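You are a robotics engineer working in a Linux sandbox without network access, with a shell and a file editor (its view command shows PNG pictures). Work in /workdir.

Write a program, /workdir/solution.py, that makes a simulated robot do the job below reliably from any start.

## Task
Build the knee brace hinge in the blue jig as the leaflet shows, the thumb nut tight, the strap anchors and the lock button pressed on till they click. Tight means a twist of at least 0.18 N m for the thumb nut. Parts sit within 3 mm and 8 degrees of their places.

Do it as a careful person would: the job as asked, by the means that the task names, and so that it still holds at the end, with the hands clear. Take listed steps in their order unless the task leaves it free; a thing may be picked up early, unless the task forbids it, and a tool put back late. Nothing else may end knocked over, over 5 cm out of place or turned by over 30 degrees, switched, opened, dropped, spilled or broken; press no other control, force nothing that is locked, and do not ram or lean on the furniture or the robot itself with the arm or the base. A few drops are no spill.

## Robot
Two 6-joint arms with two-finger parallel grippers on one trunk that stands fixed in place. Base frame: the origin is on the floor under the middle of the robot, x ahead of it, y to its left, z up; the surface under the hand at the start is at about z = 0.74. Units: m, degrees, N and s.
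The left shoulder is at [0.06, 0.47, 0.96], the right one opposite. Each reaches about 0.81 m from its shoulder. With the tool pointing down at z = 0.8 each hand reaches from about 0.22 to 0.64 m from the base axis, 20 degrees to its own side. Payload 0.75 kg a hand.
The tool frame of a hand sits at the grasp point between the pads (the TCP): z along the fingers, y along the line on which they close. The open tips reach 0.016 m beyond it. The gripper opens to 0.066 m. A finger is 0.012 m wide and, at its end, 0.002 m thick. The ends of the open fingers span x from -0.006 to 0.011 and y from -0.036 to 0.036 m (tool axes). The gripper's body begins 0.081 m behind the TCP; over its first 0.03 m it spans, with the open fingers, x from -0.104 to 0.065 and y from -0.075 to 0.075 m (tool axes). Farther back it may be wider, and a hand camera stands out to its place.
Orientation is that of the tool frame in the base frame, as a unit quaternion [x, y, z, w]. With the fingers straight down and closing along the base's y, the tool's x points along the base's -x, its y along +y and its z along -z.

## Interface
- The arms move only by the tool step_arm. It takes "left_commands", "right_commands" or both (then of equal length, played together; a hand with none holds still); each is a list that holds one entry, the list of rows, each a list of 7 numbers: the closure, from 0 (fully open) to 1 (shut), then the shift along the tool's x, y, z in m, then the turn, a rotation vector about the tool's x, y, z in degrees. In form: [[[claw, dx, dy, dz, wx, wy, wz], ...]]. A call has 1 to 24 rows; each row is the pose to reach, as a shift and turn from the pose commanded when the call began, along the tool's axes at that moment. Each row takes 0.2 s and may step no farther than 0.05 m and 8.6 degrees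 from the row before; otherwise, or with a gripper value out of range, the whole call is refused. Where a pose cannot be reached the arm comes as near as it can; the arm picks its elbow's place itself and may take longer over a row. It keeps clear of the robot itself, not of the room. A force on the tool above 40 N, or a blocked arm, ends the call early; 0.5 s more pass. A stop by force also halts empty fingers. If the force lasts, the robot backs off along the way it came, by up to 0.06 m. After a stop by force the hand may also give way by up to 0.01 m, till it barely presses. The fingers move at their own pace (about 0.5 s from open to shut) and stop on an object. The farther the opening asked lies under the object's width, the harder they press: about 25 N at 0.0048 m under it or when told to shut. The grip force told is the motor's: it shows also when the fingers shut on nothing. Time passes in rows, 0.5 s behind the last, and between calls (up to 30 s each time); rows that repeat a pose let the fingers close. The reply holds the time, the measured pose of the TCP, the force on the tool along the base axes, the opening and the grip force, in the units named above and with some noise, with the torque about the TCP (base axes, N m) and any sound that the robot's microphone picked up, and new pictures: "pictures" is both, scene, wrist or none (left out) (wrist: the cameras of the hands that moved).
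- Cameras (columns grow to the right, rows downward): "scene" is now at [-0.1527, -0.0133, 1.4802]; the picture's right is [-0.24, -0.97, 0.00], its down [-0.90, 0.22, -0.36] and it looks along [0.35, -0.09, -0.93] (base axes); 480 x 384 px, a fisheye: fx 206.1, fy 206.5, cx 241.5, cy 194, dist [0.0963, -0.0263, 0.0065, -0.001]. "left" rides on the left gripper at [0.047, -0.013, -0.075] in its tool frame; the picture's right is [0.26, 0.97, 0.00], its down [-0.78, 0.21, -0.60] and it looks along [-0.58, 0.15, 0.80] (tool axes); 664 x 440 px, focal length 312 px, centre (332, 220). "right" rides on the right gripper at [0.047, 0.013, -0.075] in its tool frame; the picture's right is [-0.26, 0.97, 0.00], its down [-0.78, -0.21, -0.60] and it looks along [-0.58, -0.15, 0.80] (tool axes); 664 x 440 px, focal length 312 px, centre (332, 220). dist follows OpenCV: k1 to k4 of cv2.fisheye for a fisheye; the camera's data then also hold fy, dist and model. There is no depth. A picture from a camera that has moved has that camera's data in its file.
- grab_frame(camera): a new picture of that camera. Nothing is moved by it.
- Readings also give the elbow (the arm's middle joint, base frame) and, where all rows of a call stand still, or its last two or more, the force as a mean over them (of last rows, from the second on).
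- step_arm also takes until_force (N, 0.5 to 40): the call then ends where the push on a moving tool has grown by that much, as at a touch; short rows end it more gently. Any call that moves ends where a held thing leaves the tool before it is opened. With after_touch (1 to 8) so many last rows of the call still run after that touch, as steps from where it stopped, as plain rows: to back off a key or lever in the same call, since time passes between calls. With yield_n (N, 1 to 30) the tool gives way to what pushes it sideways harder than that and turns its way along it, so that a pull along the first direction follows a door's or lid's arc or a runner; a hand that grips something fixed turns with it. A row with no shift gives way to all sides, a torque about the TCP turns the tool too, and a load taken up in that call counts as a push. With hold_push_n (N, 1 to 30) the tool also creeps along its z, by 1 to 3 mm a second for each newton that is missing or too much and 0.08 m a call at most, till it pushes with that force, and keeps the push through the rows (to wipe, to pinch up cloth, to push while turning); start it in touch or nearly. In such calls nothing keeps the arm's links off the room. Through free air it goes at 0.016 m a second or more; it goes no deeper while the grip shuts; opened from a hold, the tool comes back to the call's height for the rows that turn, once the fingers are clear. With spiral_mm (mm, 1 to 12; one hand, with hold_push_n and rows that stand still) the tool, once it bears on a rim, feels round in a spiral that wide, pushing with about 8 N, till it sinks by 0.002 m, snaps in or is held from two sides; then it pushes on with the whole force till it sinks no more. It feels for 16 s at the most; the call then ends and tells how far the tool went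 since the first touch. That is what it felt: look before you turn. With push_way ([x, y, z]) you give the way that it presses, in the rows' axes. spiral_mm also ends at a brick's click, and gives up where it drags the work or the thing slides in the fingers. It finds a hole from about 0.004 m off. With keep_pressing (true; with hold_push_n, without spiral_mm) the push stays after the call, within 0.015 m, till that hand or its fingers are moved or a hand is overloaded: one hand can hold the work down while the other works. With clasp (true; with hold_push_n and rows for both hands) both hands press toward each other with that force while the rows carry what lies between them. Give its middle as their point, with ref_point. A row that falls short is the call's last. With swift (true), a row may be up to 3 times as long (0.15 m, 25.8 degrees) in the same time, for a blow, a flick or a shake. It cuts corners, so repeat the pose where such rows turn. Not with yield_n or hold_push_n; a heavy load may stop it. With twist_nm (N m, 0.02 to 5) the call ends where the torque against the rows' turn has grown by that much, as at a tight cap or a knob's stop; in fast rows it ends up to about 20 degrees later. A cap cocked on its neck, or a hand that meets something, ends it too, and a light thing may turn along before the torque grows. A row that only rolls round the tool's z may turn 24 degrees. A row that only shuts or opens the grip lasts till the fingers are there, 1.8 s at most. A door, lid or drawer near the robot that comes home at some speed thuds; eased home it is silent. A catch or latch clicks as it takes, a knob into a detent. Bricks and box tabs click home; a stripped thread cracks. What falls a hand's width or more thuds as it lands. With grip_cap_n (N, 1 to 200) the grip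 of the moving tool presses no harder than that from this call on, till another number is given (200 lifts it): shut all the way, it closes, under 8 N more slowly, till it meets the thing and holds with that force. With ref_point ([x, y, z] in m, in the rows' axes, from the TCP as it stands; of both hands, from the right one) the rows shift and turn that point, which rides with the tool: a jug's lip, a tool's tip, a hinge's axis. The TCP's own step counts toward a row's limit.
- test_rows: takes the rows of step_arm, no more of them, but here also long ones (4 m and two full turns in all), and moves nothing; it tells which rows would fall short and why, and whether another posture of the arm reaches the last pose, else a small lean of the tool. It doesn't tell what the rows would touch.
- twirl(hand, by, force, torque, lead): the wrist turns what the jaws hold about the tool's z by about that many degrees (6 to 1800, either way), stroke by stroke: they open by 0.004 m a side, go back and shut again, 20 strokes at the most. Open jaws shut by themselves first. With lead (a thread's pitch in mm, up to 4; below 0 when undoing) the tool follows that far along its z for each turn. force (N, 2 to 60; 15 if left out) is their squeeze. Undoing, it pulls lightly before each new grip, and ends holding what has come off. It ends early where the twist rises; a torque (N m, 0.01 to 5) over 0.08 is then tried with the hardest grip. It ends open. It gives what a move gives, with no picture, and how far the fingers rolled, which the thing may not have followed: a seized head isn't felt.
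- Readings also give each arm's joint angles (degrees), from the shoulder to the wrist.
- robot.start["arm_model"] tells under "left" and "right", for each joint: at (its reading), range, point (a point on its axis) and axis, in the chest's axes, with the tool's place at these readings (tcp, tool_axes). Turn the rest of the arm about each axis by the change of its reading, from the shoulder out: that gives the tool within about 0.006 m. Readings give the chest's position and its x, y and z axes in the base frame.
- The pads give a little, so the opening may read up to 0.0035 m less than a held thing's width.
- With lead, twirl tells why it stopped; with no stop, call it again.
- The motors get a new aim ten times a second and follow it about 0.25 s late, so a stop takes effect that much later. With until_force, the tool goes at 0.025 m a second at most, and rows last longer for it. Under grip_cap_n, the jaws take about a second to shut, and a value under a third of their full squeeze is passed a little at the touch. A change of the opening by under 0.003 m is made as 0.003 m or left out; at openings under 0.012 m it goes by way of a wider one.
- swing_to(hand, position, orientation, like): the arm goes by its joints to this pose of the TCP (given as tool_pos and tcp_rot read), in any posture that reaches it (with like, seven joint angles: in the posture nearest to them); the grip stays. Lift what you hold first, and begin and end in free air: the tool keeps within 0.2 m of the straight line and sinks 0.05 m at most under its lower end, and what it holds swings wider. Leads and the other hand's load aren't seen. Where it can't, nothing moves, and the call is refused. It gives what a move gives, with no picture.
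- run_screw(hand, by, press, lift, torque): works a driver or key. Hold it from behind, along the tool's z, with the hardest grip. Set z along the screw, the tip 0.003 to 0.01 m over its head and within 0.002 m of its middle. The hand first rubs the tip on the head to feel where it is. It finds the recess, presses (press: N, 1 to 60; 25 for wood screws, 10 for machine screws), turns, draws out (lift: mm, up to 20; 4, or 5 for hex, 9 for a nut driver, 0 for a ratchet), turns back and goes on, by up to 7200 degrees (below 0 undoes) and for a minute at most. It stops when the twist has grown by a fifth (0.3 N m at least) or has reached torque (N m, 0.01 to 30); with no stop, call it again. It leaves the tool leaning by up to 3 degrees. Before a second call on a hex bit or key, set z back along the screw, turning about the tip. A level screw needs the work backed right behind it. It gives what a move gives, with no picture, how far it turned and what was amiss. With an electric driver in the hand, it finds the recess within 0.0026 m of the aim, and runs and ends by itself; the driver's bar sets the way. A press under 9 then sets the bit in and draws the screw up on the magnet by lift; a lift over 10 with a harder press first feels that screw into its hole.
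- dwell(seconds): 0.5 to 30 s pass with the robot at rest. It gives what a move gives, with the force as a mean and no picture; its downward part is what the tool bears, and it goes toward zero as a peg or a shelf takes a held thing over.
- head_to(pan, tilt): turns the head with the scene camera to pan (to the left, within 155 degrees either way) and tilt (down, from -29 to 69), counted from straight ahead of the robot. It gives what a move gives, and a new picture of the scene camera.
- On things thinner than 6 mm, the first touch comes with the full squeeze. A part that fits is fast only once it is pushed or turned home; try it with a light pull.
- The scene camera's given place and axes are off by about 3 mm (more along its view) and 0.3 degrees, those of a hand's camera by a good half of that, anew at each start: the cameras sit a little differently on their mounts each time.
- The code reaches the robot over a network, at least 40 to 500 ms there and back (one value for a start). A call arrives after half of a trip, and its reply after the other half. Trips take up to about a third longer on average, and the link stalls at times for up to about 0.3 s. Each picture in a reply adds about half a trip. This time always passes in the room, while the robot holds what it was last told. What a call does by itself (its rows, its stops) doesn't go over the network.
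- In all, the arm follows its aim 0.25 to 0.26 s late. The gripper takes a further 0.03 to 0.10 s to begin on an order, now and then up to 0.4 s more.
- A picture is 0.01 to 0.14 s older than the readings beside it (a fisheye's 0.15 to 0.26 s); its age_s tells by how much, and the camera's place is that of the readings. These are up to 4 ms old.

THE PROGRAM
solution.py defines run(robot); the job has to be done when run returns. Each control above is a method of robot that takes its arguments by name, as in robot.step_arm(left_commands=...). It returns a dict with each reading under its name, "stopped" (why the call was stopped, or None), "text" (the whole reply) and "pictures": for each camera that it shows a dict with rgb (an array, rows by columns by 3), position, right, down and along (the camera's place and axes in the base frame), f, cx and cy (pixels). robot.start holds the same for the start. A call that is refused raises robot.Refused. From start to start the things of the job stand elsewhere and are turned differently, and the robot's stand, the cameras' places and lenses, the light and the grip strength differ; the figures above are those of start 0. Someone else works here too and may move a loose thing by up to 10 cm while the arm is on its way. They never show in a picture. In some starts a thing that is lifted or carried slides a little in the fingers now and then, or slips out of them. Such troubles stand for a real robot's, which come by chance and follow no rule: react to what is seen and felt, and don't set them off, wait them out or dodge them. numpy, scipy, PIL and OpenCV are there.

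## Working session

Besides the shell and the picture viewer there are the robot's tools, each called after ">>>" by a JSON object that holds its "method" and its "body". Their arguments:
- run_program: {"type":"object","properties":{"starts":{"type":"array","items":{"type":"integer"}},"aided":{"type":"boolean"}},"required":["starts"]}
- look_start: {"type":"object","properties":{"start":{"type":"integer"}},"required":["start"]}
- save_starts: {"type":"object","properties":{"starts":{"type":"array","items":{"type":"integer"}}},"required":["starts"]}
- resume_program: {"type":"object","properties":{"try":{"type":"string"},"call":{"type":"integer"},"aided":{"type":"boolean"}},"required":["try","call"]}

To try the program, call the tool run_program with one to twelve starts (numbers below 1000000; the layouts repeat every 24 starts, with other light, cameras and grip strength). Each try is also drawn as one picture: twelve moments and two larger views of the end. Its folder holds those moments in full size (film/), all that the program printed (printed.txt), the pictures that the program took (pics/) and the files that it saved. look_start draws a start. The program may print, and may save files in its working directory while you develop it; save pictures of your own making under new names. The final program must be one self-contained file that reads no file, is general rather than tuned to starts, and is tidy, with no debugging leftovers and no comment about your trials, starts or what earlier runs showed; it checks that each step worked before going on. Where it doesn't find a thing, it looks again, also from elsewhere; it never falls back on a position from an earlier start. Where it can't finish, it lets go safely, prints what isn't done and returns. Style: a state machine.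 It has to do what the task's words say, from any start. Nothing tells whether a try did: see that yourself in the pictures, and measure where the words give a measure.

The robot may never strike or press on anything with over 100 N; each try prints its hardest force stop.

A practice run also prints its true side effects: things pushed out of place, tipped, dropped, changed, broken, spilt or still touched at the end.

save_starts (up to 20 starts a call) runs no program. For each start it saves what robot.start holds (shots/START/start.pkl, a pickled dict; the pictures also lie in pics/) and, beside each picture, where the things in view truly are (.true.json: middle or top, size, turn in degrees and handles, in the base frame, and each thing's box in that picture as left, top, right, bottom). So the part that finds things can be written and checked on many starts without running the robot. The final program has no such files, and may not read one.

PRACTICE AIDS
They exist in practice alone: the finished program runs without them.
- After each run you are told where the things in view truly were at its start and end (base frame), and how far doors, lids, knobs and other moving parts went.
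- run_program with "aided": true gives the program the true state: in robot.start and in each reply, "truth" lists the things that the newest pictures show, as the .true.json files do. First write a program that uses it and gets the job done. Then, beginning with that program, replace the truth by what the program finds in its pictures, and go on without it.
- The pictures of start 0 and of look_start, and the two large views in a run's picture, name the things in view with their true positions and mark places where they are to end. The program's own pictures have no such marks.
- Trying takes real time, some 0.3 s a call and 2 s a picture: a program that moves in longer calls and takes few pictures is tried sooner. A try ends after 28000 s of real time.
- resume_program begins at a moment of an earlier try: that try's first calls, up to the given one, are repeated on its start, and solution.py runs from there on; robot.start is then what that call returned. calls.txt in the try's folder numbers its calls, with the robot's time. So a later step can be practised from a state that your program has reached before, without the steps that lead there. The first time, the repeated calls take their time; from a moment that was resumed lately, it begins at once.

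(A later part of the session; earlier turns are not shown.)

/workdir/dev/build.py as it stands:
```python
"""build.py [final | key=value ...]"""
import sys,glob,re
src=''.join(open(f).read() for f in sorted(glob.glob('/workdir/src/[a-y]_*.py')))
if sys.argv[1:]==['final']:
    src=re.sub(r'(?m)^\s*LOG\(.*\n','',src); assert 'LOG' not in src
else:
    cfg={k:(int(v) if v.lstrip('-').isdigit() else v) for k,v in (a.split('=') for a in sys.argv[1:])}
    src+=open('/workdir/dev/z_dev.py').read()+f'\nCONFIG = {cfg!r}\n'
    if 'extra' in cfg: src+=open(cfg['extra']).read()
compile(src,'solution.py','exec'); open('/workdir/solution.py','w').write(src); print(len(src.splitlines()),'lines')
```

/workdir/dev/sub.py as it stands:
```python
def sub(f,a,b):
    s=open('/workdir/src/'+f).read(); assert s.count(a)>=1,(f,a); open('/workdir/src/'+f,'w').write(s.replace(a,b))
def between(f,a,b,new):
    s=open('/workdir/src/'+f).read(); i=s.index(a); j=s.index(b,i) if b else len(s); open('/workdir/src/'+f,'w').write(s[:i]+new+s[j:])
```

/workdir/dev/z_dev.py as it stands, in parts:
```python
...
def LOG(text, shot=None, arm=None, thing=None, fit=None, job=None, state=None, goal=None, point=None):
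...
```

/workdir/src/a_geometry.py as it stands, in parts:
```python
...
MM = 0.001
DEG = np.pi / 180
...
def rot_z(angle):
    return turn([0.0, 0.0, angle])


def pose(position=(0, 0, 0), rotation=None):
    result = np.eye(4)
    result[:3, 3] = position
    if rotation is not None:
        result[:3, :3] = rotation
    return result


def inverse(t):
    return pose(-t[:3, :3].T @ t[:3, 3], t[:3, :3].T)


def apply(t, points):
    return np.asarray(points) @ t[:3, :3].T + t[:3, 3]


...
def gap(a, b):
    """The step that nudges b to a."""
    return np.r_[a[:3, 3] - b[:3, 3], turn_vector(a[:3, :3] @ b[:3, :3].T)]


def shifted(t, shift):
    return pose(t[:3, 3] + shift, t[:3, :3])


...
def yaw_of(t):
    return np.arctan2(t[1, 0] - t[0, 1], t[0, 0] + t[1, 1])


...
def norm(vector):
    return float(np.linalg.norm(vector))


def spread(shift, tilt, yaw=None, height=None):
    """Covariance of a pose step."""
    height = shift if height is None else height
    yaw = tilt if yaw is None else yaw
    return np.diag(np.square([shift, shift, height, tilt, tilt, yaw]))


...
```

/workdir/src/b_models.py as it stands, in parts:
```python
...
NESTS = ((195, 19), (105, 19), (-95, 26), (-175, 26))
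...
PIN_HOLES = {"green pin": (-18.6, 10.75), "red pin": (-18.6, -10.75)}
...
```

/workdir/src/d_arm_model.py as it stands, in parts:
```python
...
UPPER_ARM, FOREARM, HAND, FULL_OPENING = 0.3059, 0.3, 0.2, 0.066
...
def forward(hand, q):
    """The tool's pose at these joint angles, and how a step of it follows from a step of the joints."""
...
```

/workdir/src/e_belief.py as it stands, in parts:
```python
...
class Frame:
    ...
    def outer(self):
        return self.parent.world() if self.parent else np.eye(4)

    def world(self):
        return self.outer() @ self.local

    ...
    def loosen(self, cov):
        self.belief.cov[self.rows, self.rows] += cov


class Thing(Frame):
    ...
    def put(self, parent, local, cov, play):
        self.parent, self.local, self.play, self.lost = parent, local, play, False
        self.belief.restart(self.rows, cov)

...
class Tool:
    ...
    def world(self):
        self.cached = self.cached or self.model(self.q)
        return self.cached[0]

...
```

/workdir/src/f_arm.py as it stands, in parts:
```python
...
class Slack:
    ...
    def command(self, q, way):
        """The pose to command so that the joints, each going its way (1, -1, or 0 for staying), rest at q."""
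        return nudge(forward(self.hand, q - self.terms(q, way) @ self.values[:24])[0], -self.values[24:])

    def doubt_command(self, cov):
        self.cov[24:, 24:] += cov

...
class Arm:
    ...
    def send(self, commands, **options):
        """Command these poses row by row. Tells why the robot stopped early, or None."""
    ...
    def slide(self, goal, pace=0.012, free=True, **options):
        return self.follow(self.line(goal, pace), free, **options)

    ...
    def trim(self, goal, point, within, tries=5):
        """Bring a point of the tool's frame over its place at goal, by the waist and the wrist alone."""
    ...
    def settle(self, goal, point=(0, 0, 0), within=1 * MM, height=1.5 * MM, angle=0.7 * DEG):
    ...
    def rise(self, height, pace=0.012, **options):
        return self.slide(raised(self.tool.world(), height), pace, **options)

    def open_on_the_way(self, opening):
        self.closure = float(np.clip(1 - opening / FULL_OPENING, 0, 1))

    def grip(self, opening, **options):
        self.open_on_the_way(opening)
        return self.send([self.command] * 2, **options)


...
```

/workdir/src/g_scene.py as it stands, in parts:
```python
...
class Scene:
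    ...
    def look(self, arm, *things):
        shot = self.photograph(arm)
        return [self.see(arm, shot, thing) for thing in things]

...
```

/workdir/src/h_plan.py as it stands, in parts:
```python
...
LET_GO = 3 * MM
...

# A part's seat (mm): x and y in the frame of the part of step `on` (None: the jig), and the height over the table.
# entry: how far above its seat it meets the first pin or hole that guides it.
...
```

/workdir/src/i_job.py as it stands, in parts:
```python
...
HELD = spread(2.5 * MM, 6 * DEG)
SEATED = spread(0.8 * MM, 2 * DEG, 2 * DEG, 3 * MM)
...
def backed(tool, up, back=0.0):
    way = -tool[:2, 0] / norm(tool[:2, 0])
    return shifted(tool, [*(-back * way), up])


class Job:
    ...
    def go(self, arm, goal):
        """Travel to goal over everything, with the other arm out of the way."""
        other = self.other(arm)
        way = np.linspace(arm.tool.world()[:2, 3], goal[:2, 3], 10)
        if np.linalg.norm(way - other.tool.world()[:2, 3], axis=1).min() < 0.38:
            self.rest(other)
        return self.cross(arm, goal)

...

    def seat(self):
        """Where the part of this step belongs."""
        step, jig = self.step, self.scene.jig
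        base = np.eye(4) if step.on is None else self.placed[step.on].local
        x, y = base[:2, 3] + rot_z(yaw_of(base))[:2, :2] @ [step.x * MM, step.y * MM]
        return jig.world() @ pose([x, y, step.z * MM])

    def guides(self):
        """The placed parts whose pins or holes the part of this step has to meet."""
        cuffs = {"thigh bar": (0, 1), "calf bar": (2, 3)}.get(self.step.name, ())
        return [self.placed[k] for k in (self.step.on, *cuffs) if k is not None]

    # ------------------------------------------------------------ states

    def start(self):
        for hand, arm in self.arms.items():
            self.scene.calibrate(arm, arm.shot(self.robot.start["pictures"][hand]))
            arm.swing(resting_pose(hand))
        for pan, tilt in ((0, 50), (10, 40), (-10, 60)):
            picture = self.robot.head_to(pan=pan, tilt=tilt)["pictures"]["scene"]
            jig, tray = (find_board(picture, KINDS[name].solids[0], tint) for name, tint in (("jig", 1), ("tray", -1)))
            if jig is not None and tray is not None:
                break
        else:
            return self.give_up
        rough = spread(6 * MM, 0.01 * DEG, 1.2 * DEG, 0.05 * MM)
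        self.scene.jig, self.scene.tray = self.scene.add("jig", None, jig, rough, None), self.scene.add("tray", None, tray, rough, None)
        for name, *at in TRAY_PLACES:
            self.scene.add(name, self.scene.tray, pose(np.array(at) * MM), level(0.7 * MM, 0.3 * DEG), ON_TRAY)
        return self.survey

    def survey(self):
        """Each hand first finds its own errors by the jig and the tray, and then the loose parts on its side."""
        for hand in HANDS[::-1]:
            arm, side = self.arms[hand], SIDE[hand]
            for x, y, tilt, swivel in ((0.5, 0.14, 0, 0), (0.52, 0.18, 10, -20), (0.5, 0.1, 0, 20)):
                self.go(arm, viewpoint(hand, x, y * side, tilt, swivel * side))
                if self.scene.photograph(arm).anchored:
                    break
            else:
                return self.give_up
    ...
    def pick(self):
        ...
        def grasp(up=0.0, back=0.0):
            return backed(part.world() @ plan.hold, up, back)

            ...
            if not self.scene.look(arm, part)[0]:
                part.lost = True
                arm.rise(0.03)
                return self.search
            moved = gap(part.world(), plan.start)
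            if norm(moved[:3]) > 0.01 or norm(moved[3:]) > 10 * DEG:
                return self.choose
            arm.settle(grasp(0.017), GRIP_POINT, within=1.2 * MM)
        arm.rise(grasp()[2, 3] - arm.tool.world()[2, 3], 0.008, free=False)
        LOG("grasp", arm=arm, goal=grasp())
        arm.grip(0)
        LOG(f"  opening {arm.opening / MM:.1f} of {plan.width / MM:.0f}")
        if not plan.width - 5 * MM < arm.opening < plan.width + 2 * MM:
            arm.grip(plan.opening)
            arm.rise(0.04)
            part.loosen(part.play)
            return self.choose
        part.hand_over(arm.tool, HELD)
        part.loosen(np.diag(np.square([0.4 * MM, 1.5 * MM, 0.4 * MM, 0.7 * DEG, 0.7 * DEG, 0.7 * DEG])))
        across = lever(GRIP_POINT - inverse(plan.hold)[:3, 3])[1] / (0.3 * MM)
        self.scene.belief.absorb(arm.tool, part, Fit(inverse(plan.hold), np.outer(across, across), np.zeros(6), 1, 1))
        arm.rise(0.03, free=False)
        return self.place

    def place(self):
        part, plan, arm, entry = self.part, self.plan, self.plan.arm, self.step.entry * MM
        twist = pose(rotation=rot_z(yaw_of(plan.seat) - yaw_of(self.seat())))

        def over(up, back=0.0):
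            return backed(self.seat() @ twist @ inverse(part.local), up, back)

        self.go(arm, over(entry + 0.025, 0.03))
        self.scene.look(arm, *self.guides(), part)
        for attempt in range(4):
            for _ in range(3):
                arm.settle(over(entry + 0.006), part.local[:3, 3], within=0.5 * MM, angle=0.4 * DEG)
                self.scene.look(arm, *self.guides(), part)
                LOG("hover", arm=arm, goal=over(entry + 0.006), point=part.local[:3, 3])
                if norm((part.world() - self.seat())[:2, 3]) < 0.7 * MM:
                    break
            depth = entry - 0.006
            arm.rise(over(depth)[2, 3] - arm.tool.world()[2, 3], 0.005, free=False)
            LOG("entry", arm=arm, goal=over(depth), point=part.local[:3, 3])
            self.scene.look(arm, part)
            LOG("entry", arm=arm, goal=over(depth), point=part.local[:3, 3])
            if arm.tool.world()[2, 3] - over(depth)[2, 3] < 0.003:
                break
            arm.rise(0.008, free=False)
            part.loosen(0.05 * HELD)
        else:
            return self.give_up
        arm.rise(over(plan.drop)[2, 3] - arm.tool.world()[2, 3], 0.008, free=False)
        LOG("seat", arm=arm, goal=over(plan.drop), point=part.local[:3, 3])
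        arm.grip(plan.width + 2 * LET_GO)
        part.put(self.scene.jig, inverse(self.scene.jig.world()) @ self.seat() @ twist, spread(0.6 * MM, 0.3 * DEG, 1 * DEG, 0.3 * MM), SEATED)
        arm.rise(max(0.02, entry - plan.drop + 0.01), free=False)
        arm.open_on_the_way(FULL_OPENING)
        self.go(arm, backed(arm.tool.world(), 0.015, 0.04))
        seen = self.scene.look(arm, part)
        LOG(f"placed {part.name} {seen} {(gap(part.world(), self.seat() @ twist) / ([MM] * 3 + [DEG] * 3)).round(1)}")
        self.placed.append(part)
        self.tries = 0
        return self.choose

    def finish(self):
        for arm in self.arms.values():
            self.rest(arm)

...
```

```bash
cd /workdir; for s in 0 1 2; do cut -c1-200 runs/016_start$s/log.txt; echo; done
```

```text
[  6    8.2] creep: slide [-2.3 -1.5 -6.1 -0.2  1.  -0.1] creep1 [ 0.3  0.2 -0.2  0.1 -0.   0. ] creep2 [ 1.   0.4 -3.   0.  -0.3  0. ] F [-0.7, -2.1, -0.2]
[ 11   14.1] creep: slide [ 1.3  0.1  3.2 -0.1 -0.4  0.1] creep1 [-0.4  0.1 -2.8 -0.1  0.1 -0. ] creep2 [ 0.4 -0.4 -4.1 -0.  -0.1 -0. ] F [-0.1, 0.5, 1.3]
[ 16   20.0] creep: slide [-0.3 -0.2 -0.9  0.1  0.4 -0.1] creep1 [-0.2  0.3 -1.3  0.   0.1  0. ] creep2 [ 0.8  0.1 -4.1  0.1 -0.1  0. ] F [-0.5, -0.4, 1.5]
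[ 21   25.6] creep: slide [ 0.2  0.9  1.6  0.1 -0.3  0.2] creep1 [ 0.3 -0.5 -0.7 -0.  -0.1 -0. ] creep2 [-0.5 -0.3 -5.2  0.   0.1  0. ] F [1.2, 1.5, 1.0]
[ 26   31.5] creep: slide [ 1.5  0.2  3.4 -0.1 -0.3  0.1] creep1 [-0.1 -0.3 -2.1  0.   0.  -0. ] creep2 [ 0.  -0.4 -4.4 -0.   0.   0. ] F [0.6, 0.4, 1.2]
[ 31   37.0] creep: slide [ 1.1  0.5 -0.1  0.5 -0.2 -0.2] creep1 [ 0.  -0.3 -1.3  0.   0.1  0. ] creep2 [ 0.1  0.2 -3.8 -0.  -0.1 -0. ] F [-0.4, 1.2, 0.8]
[ 36   42.7] creep: slide [ 0.4  0.4  2.1 -0.1 -0.3  0.1] creep1 [ 0.4 -0.2 -1.5  0.   0.  -0. ] creep2 [-0.3 -0.2 -5.3 -0.  -0.   0. ] F [-0.7, 0.0, 0.8]
[ 46   56.1] settle True 7: [-0.3 -0.3  2.  -0.  -0.3 -0. ] then [ 0.3  0.8 -8.   0.2  0.  -0.1]
[ 54   67.2] settle False 6: [ 0.9 -0.2  4.6  0.   0.1  0.1] then [ 0.3  0.  -8.5  0.1  0.1  0.1]
[ 63   79.7] settle False 7: [ 0.1  0.4  2.   0.1 -0.4  0.3] then [  0.6   0.1 -10.    0.1   0.   -0.1]
[ 71   91.0] settle True 6: [-0.1 -0.3  3.1  0.1  0.6  0.1] then [ 0.5 -0.2 -8.8 -0.2 -0.1  0.1]
[ 79  102.4] settle True 6: [-0.1 -0.4  0.7 -0.4  0.2  0.2] then [ 0.4  0.4 -8.5  0.  -0.1  0.2]
[ 86  112.3] settle True 5: [ 0.4  0.  -0.4  0.4 -0.  -0.3] then [-0.8 -0.3 -9.6 -0.1 -0.2  0. ]
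[ 89  117.4] settle True 1: [ 0.4 -0.1 -0.1 -0.1  0.2 -0. ] then [-0.1 -0.1 -8.7  0.   0.1  0. ]
[ 97  128.6] settle False 6: [ 0.4 -0.6 -1.4 -0.2 -1.3 -0. ] then [-1.1  0.  -9.7  0.1  0.4 -0.1]
[104  137.8] steps [-1.   0.4 -0.9] [-0.3 -0.8  2.5] [-0.5 -0.7 -0.3] [0.4 1.  2.3] [-0.7 -0.5 -1.9] [1.  0.5 1.7]
[111  147.3] steps [ 0.5  0.9 -0.7] [ 0.2  0.4 -2.2] [0.6 0.1 1.3] [-0.5 -0.1 -2.8] [ 0.4 -0.3  0.3] [-0.  -0.5  0.5]
[118  157.0] steps [ 1.1  0.1 -0.3] [2.8 0.3 5.9] [ 1.2 -0.   0.6] [-0.1 -0.3  0.3] [0.3 2.  0.3] [-0.9  0.5 -0.3]
[125  166.5] steps [ 0.2  1.1 -0.7] [ 0.1 -1.2  0.6] [0.  0.5 0.7] [ 0.4  0.2 -0.7] [-0.6 -0.  -1.1] [1.3 0.4 0.6]
[132  176.1] steps [-1.4 -1.1  0.4] [0.7 0.6 2.1] [ 0.4 -0.3  1. ] [-0.2  1.6 -0.6] [ 0.1  0.7 -1.5] [ 0.1 -0.5 -1.1]
[139  185.5] steps [ 1.2 -0.9 -0.7] [ 1.2 -0.   1.9] [-0.1 -0.9  1. ] [ 0.4 -0.1  0.7] [ 0.5 -0.8 -0.1] [-0.7 -0.5 -3.8]

[  6    8.1] creep: slide [-0.2  0.5  0.5  0.  -0.1  0.1] creep1 [-0.2  0.5 -1.7  0.   0.  -0. ] creep2 [-0.3 -0.  -4.8  0.  -0.  -0. ] F [0.0, 0.0, 0.3]
[ 11   13.5] creep: slide [-1.8  0.1 -1.2  0.1  0.5 -0.2] creep1 [ 0.1  0.2 -1.7 -0.1  0.   0.2] creep2 [ 0.2 -0.2 -4.   0.  -0.  -0. ] F [-1.1, -0.6, 0.5]
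[ 16   18.9] creep: slide [-0.5  0.6  0.8  0.1 -0.2  0.2] creep1 [-0.1 -0.4 -1.7  0.   0.   0. ] creep2 [-0.1  0.1 -4.6 -0.1  0.  -0.1] F [0.2, 0.0, 0.9]
[ 21   24.4] creep: slide [-1.2  0.2 -0.9  0.1  0.3 -0. ] creep1 [-0.  -0.2 -1.2  0.1 -0.2 -0.1] creep2 [ 0.5  0.2 -4.   0.  -0.  -0. ] F [0.1, 0.2, 0.8]
[ 26   29.9] creep: slide [ 0.1  0.3  1.1  0.1  0.  -0.1] creep1 [-0.2  0.1 -1.9 -0.1  0.1 -0. ] creep2 [ 0.3 -0.1 -3.8  0.1 -0.1  0. ] F [-0.2, 1.2, 0.3]
[ 31   35.4] creep: slide [-0.1  0.4  1.   0.2 -0.1 -0. ] creep1 [-0.2 -0.1 -2.6 -0.1  0.1  0.2] creep2 [-0.3 -0.  -3.7  0.  -0.  -0.1] F [-0.2, 0.2, 0.8]
[ 36   40.8] creep: slide [ 0.5 -0.2  1.2  0.1 -0.3  0.3] creep1 [-0.4 -0.1 -2.6 -0.   0.1 -0. ] creep2 [ 0.2  0.1 -4.4  0.  -0.  -0. ] F [-0.2, -0.3, -0.1]
[ 41   48.0] settle True 2: [-0.4 -0.1 -0.5 -0.   0.2 -0.2] then [-0.5 -0.2 -8.3 -0.1 -0.2 -0.1]
[ 48   57.9] settle True 5: [-0.1 -0.1  2.1 -0.1  0.1 -0.3] then [-0.5 -0.2 -7.8 -0.  -0.2  0. ]
[ 51   63.1] settle True 1: [ 0.4 -0.   0.9 -0.1 -0.1  0. ] then [-0.1  0.4 -9.5  0.  -0.   0.3]
[ 60   75.5] settle False 7: [ 0.5  0.5  1.5  0.1 -0.2  0.1] then [-0.3 -0.5 -9.4 -0.1 -0.  -0.1]
[ 68   86.8] settle True 6: [-0.1  0.4  0.7  0.2 -0.2  0.2] then [ 0.5 -0.3 -9.6  0.  -0.  -0.1]
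[ 71   91.9] settle True 1: [-0.1 -0.1  0.  -0.1  0.  -0. ] then [ 0.2 -0.1 -9.4 -0.  -0.   0. ]
[ 74   96.9] settle True 1: [ 0.3 -0.2  0.4  0.  -0.2 -0.1] then [ -1.6  -0.3 -12.   -0.1   0.5  -0.3]
[ 77  102.1] settle True 1: [ 0.2 -0.   0.7 -0.  -0.1 -0.1] then [-0.5  0.3 -8.5  0.1 -0.   0.1]
[ 84  111.0] steps [-1.3 -0.2  0.6] [-1.3 -0.9 -0. ] [0.5 0.2 0.2] [-0.2 -0.6 -0.6] [-0.4 -0.3 -0.9] [-0.9 -0.4 -3. ]
[ 91  120.3] steps [0.1 0.7 0.2] [-0.4  0.   0.3] [-0.4 -0.3 -0.7] [ 0.2 -0.1 -1.1] [0.6 0.1 0.6] [0.6 0.1 0.5]
[ 98  129.6] steps [-0.4  0.3 -0.8] [0.4 0.6 0.9] [1.1 0.9 1.8] [1.6 0.7 2.5] [-0.   0.6  0.4] [0.6 0.3 0.2]
[105  138.9] steps [ 0.  -0.3  0.3] [-0.4 -0.6 -0.5] [-0.2 -0.3 -0.4] [-0.3 -0.  -1.7] [-0.3 -0.5 -1.1] [-0.3 -0.2 -0.8]
[112  148.2] steps [-0.1  0.2  0.3] [0.1 0.3 1.4] [0.1 0.1 0.8] [0.6 1.  0.8] [ 0.2  1.  -0.1] [-0.   0.3 -0.5]
[119  157.4] steps [-0.2  0.8 -0.5] [0.8 0.1 1.9] [1.4 0.1 2.3] [-0.4  0.4 -1.7] [-0.8 -0.1 -0.7] [-0.4  0.2 -1.4]

[  6   10.1] creep: slide [-0.1 -0.2 -0.2  0.1  0.2 -0. ] creep1 [-0.8  0.2 -3.3 -0.   0.1 -0.1] creep2 [ 0.9  0.3 -2.6 -0.2 -0.4  0.1] F [1.0, 0.4, 0.5]
[ 11   17.0] creep: slide [-0.6  0.4 -2.  -0.  -0.   0.1] creep1 [-1.1  1.1 -3.3  0.1  0.4  0.3] creep2 [ 1.4 -0.7 -1.4 -0.1 -0.3 -0.3] F [-0.2, -0.1, 0.6]
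[ 16   23.9] creep: slide [-1.7  0.5 -3.9  0.   0.8  0.2] creep1 [ 0.4 -0.1  0.1  0.  -0.1 -0. ] creep2 [ 1.1 -0.8 -3.5 -0.2 -0.4 -0.2] F [1.0, 1.9, 1.0]
[ 21   30.9] creep: slide [-0.1  0.8  0.2  0.1 -0.1 -0.1] creep1 [-0.1  0.2 -0.6 -0.1  0.1  0. ] creep2 [ 0.5 -0.5 -4.  -0.1 -0.1 -0. ] F [0.5, -0.8, 0.9]
[ 26   38.0] creep: slide [-2.   0.4 -3.2 -0.   0.4  0.4] creep1 [-0.5 -0.2 -1.5  0.1  0.2  0.1] creep2 [ 1.6 -0.3 -1.  -0.1 -0.4 -0.2] F [-1.4, -0.7, 0.5]
[ 31   44.9] creep: slide [-0.7  0.8 -1.5 -0.   0.6  0.1] creep1 [ 0.2 -0.4 -1.1  0.2 -0.1 -0.1] creep2 [ 1.2 -0.2 -2.2 -0.1 -0.3  0.1] F [-1.6, 0.7, 0.9]
[ 36   51.8] creep: slide [-0.3  0.1 -0.2  0.1  0.2 -0. ] creep1 [ 0.1 -0.6 -1.1 -0.   0.   0. ] creep2 [ 1.4 -0.3 -2.7 -0.1 -0.4 -0.1] F [0.2, 0.5, 1.5]
[ 43   63.3] settle True 4: [ 0.3  0.1  1.4 -0.  -0.   0.2] then [ -0.3  -0.1 -11.9  -0.1   0.3   0.1]
[ 49   73.8] settle True 4: [-0.2 -0.5 -2.6  0.2  0.2 -0. ] then [-1.3 -0.1 -9.2 -0.2  0.1  0.2]
[ 57   86.5] settle True 6: [-0.1  0.1 -1.5  0.3 -0.1 -0.2] then [-0.5  0.8 -9.2  0.1  0.   0. ]
[ 61   93.8] settle True 2: [-0.2  0.1  0.3 -0.  -0.   0.1] then [ 0.8 -0.1 -7.7 -0.  -0.3 -0.2]
[ 69  106.9] settle True 6: [-0.   0.4  0.   0.2  0.   0.1] then [ 0.8 -0.6 -7.2 -0.2 -0.4 -0.3]
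[ 73  114.4] settle True 2: [-0.1  0.3  1.1  0.2  0.1  0.1] then [ -0.6   0.6 -11.    0.1   0.1   0. ]
[ 78  123.2] settle True 3: [ 0.3  0.3  2.3 -0.  -0.   0.2] then [ 0.8 -0.5 -7.1 -0.  -0.4 -0.1]
[ 81  129.0] settle True 1: [ 0.1 -0.3  1.3 -0.1  0.1  0.2] then [-0.1  0.4 -8.1  0.   0.  -0.1]
[ 88  139.9] steps [0.4 0.2 1.3] [ 0.2 -0.4  2.9] [-0.5  0.2 -0.2] [0.8 0.2 3.4] [-0.1  0.3  0.1] [ 0.6 -0.2  2.3]
[ 95  151.3] steps [-0.   0.9 -0.8] [-0.7  0.9 -0.8] [0.8 0.8 2.7] [ 0.5  0.5 -0.7] [-0.2  1.1 -1. ] [-0.4 -0.  -1.2]
[102  162.2] steps [1.3 0.3 1.8] [0.3 0.3 2.5] [ 0.1  0.2 -0.9] [ 0.7 -0.1  1.1] [-0.8  0.2 -1.4] [ 1.5 -0.7  1.2]
[109  173.3] steps [0.3 1.  1.1] [-0.5 -0.4 -1.9] [-0.8  0.1 -1.6] [-1.4  0.4 -0.9] [-2.4  0.2 -2.4] [ 0.3 -0.2  1.1]
[116  184.2] steps [0.1 0.7 0.1] [-1.1  0.5 -1.8] [-1.   0.1 -2.9] [-0.2  0.   1.1] [-0.2  0.2 -0.1] [0.6 0.1 1.4]
[123  195.4] steps [ 2.3 -0.4 11.9] [-0.6  0.2 -0.2] [0.3 0.5 2.4] [-0.6  0.4  0.1] [ 0.3 -0.1  2.5] [ 0.7 -0.4  1.6]
```

```bash
cd /workdir
cat > /tmp/e.py <<'E'
import sys; sys.path.insert(0,'/workdir/dev')
from sub import *
sub('f_arm.py','''    def open_on_the_way(self, opening):''','''    def creep(self, rows, force=3, way=(0, 0, -1)):
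        """Push gently along a way for so many rows. Unlike a move to a pose, this adds no scatter."""
        before, way = forward(self.hand, self.tool.q)[0], np.divide(way, norm(way))
        stopped = self.send([self.command] * int(np.clip(rows, 1, 24)), hold_push_n=force, push_way=(way @ self.command[:3, :3]).tolist())
        if not stopped:
            gone = gap(forward(self.hand, self.tool.q)[0], before)[:3] @ way
            self.command = shifted(self.command, way * (gone + 0.5 * MM))
            self.slack.doubt_command(np.outer(np.r_[way, 0, 0, 0], np.r_[way, 0, 0, 0]) * (1.5 * MM) ** 2)
        return stopped

    def open_on_the_way(self, opening):''')
between('h_plan.py','# A part\'s seat (mm)',None,'''# A gate is where a part meets a pin or hole on its way down: the height above its seat, the point of the part that
# has to be in line there, and how well (mm).
Gate = namedtuple("Gate", "height point tolerance")
# A part's seat (mm): x and y in the frame of the part of step `on` (None: the jig), and the height over the table.
Step = namedtuple("Step", "name on x y z gates")


def gate(height, tolerance, x=0, y=0):
    return Gate(height * MM, np.array([x, y, 0]) * MM, tolerance * MM)


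STEPS = [Step("cuff", None, 0, y, top, [gate(9, 1.1)]) for y, top in NESTS] + [
    Step("pad", None, 0, 0, 12.2, [gate(16.3, 1.1)]),
    Step("hub", None, 0, 0, 22.2, [gate(33.4, 1.3, x=38), gate(6.3, 1.2)]),
    Step("washer", 5, 0, 0, 28, [gate(40, 0.8)]),
    Step("thigh bar", 5, 0, 0, 31, [gate(37, 0.8), gate(14, 1.5, y=150)]),
    Step("washer", 5, 0, 0, 35, [gate(33, 0.8)]),
    Step("calf bar", 5, 0, 0, 38, [gate(30, 0.8), gate(14, 1.5, y=-135)]),
    Step("washer", 5, 0, 0, 42, [gate(26, 0.8)]),
    Step("plate", 5, 0, 0, 45, [gate(23, 0.8), gate(10.6, 1.4, x=38)]),
    Step("green pin", 11, *PIN_HOLES["green pin"], 28.1, [gate(25, 0.6)]),
    Step("red pin", 11, *PIN_HOLES["red pin"], 28.1, [gate(25, 0.6)]),
    Step("nut", 5, 0, 0, 53, [gate(15, 0.8)]),
    Step("button", 7, 0, 55, 35, [gate(9, 1.0)]),
] + [Step("anchor", k, 0, 0, top + 16, [gate(10, 1.0)]) for k, (_, top) in enumerate(NESTS)]
BAR_CUFFS = {"thigh bar": (0, 1), "calf bar": (2, 3)}
''')
between('i_job.py','    def seat(self):','    # ------------------------------------------------------------ states','''    def seat(self):
        """Where the part of this step belongs, given how the parts under it lie."""
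        step, jig = self.step, self.scene.jig
        base = np.eye(4) if step.on is None else self.placed[step.on].local
        x, y = base[:2, 3] + rot_z(yaw_of(base))[:2, :2] @ [step.x * MM, step.y * MM]
        studs = np.array([self.placed[k].local[:2, 3] - [x, y] for k in BAR_CUFFS.get(step.name, ())])
        yaw = -np.mean(studs[:, 0] / studs[:, 1]) if len(studs) else -y / 0.038 if step.name == "plate" else 0.0
        return jig.world() @ pose([x, y, step.z * MM], rot_z(yaw))

    def guides(self):
        """The placed parts whose pins or holes the part of this step has to meet."""
        return [self.placed[k] for k in (self.step.on, *BAR_CUFFS.get(self.step.name, ())) if k is not None]

    def target(self):
        """The seat, turned the way in which the part is to go in."""
        seat, period = self.seat(), self.part.kind.period * DEG
        turned = yaw_of(self.plan.seat) - yaw_of(seat)
        return seat @ pose(rotation=rot_z(round(turned / period) * period if period > 90 * DEG else turned))

    def over(self, height, back=0.0):
        """The hand's pose that holds the part so high over its seat."""
        return backed(self.target() @ inverse(self.part.local), height, back)

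    def miss(self, point=(0, 0, 0)):
        return apply(self.part.world(), point) - apply(self.target(), point)

    def line_up(self, gate, hover):
        """Bring the held part just over a gate with all joints already on their way down."""
        arm, point = self.plan.arm, apply(self.part.local, gate.point)
        for attempt in range(5):
            arm.settle(self.over(hover), point, within=0.6 * gate.tolerance, angle=0.4 * DEG)
            self.scene.look(arm, *self.guides(), self.part)
            point = apply(self.part.local, gate.point)
            arm.trim(self.over(hover), point, within=0.7 * gate.tolerance)
            LOG("hover", arm=arm, goal=self.over(hover), point=point)
            arm.rise(min(-3 * MM, gate.height + 5 * MM - self.miss(gate.point)[2]), 0.004, free=False)
            arm.creep(1)
            LOG("ready", arm=arm, goal=self.over(gate.height), point=point)
            if norm(self.miss(gate.point)[:2]) < gate.tolerance * (1 + 0.15 * attempt):
                break

    def sink(self, height, point=(0, 0, 0)):
        """Lower the held part gently to this height over its seat. Tells whether it got there."""
        for _ in range(5):
            left = self.miss(point)[2] - height
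            if left < 1.2 * MM:
                return True
            self.plan.arm.creep(left / (2.8 * MM) + 0.7)
            LOG(f"sink {left / MM:.1f}", arm=self.plan.arm, goal=self.over(height), point=apply(self.part.local, point))
            if self.miss(point)[2] - height > max(1.2 * MM, left - 0.6 * MM):
                break
        return False

''')
sub('i_job.py','''        arm.rise(grasp()[2, 3] - arm.tool.world()[2, 3], 0.008, free=False)
        LOG("grasp", arm=arm, goal=grasp())
        arm.grip(0)
        LOG(f"  opening {arm.opening / MM:.1f} of {plan.width / MM:.0f}")
        if not plan.width - 5 * MM < arm.opening < plan.width + 2 * MM:''','''        arm.rise(grasp()[2, 3] - arm.tool.world()[2, 3], 0.008, free=False)
        LOG("grasp", arm=arm, goal=grasp())
        if abs(arm.tool.world()[2, 3] - grasp()[2, 3]) > 1.6 * MM:
            arm.slide(grasp(), 0.004, free=False)
            LOG("grasp", arm=arm, goal=grasp())
        arm.grip(plan.width - 6 * MM if part.name == "pad" else 0)
        LOG(f"  opening {arm.opening / MM:.1f} of {plan.width / MM:.0f}")
        if not plan.width - 7 * MM < arm.opening < plan.width + 2 * MM:''')
between('i_job.py','    def place(self):','    def finish(self):','''    def place(self):
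        part, plan, arm, gates = self.part, self.plan, self.plan.arm, self.step.gates
        self.go(arm, self.over(gates[0].height + 0.025, 0.03))
        self.scene.look(arm, *self.guides(), part)
        roof = np.inf
        for gate in gates:
            hover = min(roof, gate.height + 0.01)
            for attempt in range(4):
                if roof < np.inf and not attempt:
                    self.sink(gate.height + 3 * MM, gate.point)
                    self.scene.look(arm, *self.guides(), part)
                    LOG("next gate", arm=arm, goal=self.over(gate.height), point=apply(part.local, gate.point))
                if roof == np.inf or attempt or norm(self.miss(gate.point)[:2]) > gate.tolerance:
                    self.line_up(gate, hover)
                depth = max(gate.height - 6 * MM, plan.drop)
                self.sink(depth, gate.point)
                part.loosen(0.1 * HELD)
                self.scene.look(arm, part)
                LOG("entered", arm=arm, goal=self.over(depth), point=apply(part.local, gate.point))
                if self.miss(gate.point)[2] < depth + 3 * MM:
                    break
                arm.rise(0.006, free=False)
                part.loosen(0.1 * HELD)
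            else:
                return self.give_up
            roof = gate.height - 4 * MM
        self.sink(plan.drop)
        LOG("seat", arm=arm, goal=self.over(plan.drop), point=part.local[:3, 3])
        return self.release

    def release(self):
        part, plan, arm = self.part, self.plan, self.plan.arm
        arm.grip(plan.width + 2 * LET_GO)
        part.put(self.scene.jig, inverse(self.scene.jig.world()) @ self.target(), spread(0.6 * MM, 0.3 * DEG, 1 * DEG, 0.3 * MM), SEATED)
        arm.rise(max(0.02, self.step.gates[0].height - plan.drop + 0.01), free=False)
        arm.open_on_the_way(FULL_OPENING)
        self.go(arm, backed(arm.tool.world(), 0.015, 0.04))
        seen = self.scene.look(arm, part)
        LOG(f"placed {part.name} {seen} {(gap(part.world(), self.target()) / ([MM] * 3 + [DEG] * 3)).round(1)}")
        self.placed.append(part)
        self.tries = 0
        return self.choose

''')
E
python3 /tmp/e.py; python3 dev/build.py stop=14
```

```text
1688 lines
```

>>> {"method": "run_program", "body": {"starts": [0,3]}}

```text
start 0: the program ran to its end; ended at 695 s after 487 calls; force stops 0; side effects: kb washer1 is still touched; picture: runs/017_start0/film.png
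truly, at the start (base frame, m): round knee pad middle [0.657, 0.335, 0.745], turned -87.0 degrees; hinge hub middle [0.684, 0.426, 0.763], turned -90.0 degrees; long thigh bar middle [0.455, 0.146, 0.764], turned -93.0 degrees; nylon washer middle [0.388, -0.019, 0.759], turned -93.0 degrees; short calf bar middle [0.4, 0.157, 0.76], turned -93.0 degrees; nylon washer middle [0.442, -0.082, 0.759], turned -93.0 degrees; angle plate middle [0.41, -0.201, 0.762], turned -93.0 degrees; green stop pin middle [0.385, -0.08, 0.765], turned -93.0 degrees; red stop pin middle [0.383, -0.122, 0.765], turned -93.0 degrees; padded cuff middle [0.406, 0.33, 0.753], turned -112.0 degrees; padded cuff middle [0.417, 0.427, 0.753], turned -110.0 degrees; padded cuff middle [0.462, -0.322, 0.753], turned -86.0 degrees; padded cuff middle [0.509, -0.473, 0.753], turned -72.0 degrees; thumb nut middle [0.656, -0.278, 0.752], turned -113.0 degrees; lock button middle [0.771, -0.35, 0.747], turned -117.0 degrees; strap anchor middle [0.57, 0.363, 0.747], turned -79.0 degrees
truly, at the end (base frame, m): hinge hub middle [0.599, 0.01, 0.785], turned -91.0 degrees; nylon washer middle [0.592, 0.01, 0.777], turned -100.0 degrees; long thigh bar middle [0.592, 0.115, 0.778], turned -90.0 degrees; nylon washer middle [0.597, 0.008, 0.819], turned -56.0 degrees; short calf bar middle [0.591, -0.082, 0.78], turned -90.0 degrees; nylon washer middle [0.592, 0.01, 0.769], turned -61.0 degrees; angle plate middle [0.413, -0.201, 0.762], turned -93.0 degrees; padded cuff middle [0.591, 0.205, 0.772], turned -90.0 degrees; padded cuff middle [0.591, 0.115, 0.772], turned -90.0 degrees; padded cuff middle [0.591, -0.085, 0.779], turned -90.0 degrees; padded cuff middle [0.592, -0.165, 0.779],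 turned -90.0 degrees; thumb nut middle [0.656, -0.278, 0.752], turned -113.0 degrees; lock button middle [0.771, -0.35, 0.747], turned -117.0 degrees; strap anchor middle [0.57, 0.363, 0.747], turned -79.0 degrees; strap anchor middle [0.675, -0.339, 0.747], turned -89.0 degrees; strap anchor middle [0.571, -0.384, 0.747], turned -85.0 degrees
Not done: washer, plate, green pin, red pin, nut, button, anchor, anchor, anchor, anchor
placed 10 t 695.1 calls 487 cpu 26

start 3: the program ran to its end; ended at 1099 s after 725 calls; force stops 0; side effects: none; picture: runs/017_start3/film.png
truly, at the start (base frame, m): round knee pad middle [0.646, 0.34, 0.745], turned -89.0 degrees; hinge hub middle [0.699, 0.429, 0.763], turned -84.0 degrees; nylon washer middle [0.454, -0.035, 0.759], turned -94.0 degrees; long thigh bar middle [0.467, 0.134, 0.764], turned -94.0 degrees; nylon washer middle [0.398, -0.031, 0.759], turned -94.0 degrees; short calf bar middle [0.413, 0.146, 0.76], turned -94.0 degrees; nylon washer middle [0.45, -0.095, 0.759], turned -94.0 degrees; angle plate middle [0.415, -0.212, 0.762], turned -94.0 degrees; green stop pin middle [0.393, -0.091, 0.765], turned -94.0 degrees; red stop pin middle [0.39, -0.133, 0.765], turned -94.0 degrees; padded cuff middle [0.441, 0.339, 0.753], turned -90.0 degrees; padded cuff middle [0.4, 0.458, 0.753], turned -93.0 degrees; padded cuff middle [0.452, -0.327, 0.753], turned -83.0 degrees; padded cuff middle [0.458, -0.455, 0.753], turned -69.0 degrees; thumb nut middle [0.628, -0.289, 0.752], turned -53.0 degrees; lock button middle [0.665, -0.355, 0.747], turned -51.0 degrees
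truly, at the end (base frame, m): round knee pad middle [0.593, 0.01, 0.757], turned -154.0 degrees; hinge hub middle [0.6, 0.01, 0.785], turned -90.0 degrees; long thigh bar middle [0.592, 0.113, 0.778], turned -90.0 degrees; short calf bar middle [0.592, -0.083, 0.78], turned -90.0 degrees; nylon washer middle [0.592, 0.009, 0.769], turned -65.0 degrees; angle plate middle [0.6, 0.01, 0.789], turned -91.0 degrees; green stop pin middle [0.574, 0.02, 0.785], turned -72.0 degrees; red stop pin middle [0.574, -0.001, 0.785], turned -82.0 degrees; padded cuff middle [0.593, 0.204, 0.772], turned -90.0 degrees; padded cuff middle [0.593, 0.114, 0.772], turned -90.0 degrees; padded cuff middle [0.591, -0.165, 0.779], turned -90.0 degrees; padded cuff middle [0.592, -0.085, 0.779], turned -89.0 degrees; thumb nut middle [0.628, -0.289, 0.752], turned -53.0 degrees; lock button middle [0.665, -0.355, 0.747], turned -51.0 degrees; strap anchor middle [0.55, 0.361, 0.747], turned -116.0 degrees; strap anchor middle [0.598, -0.344, 0.747], turned -91.0 degrees
placed 14 t 1098.0 calls 725 cpu 33
```

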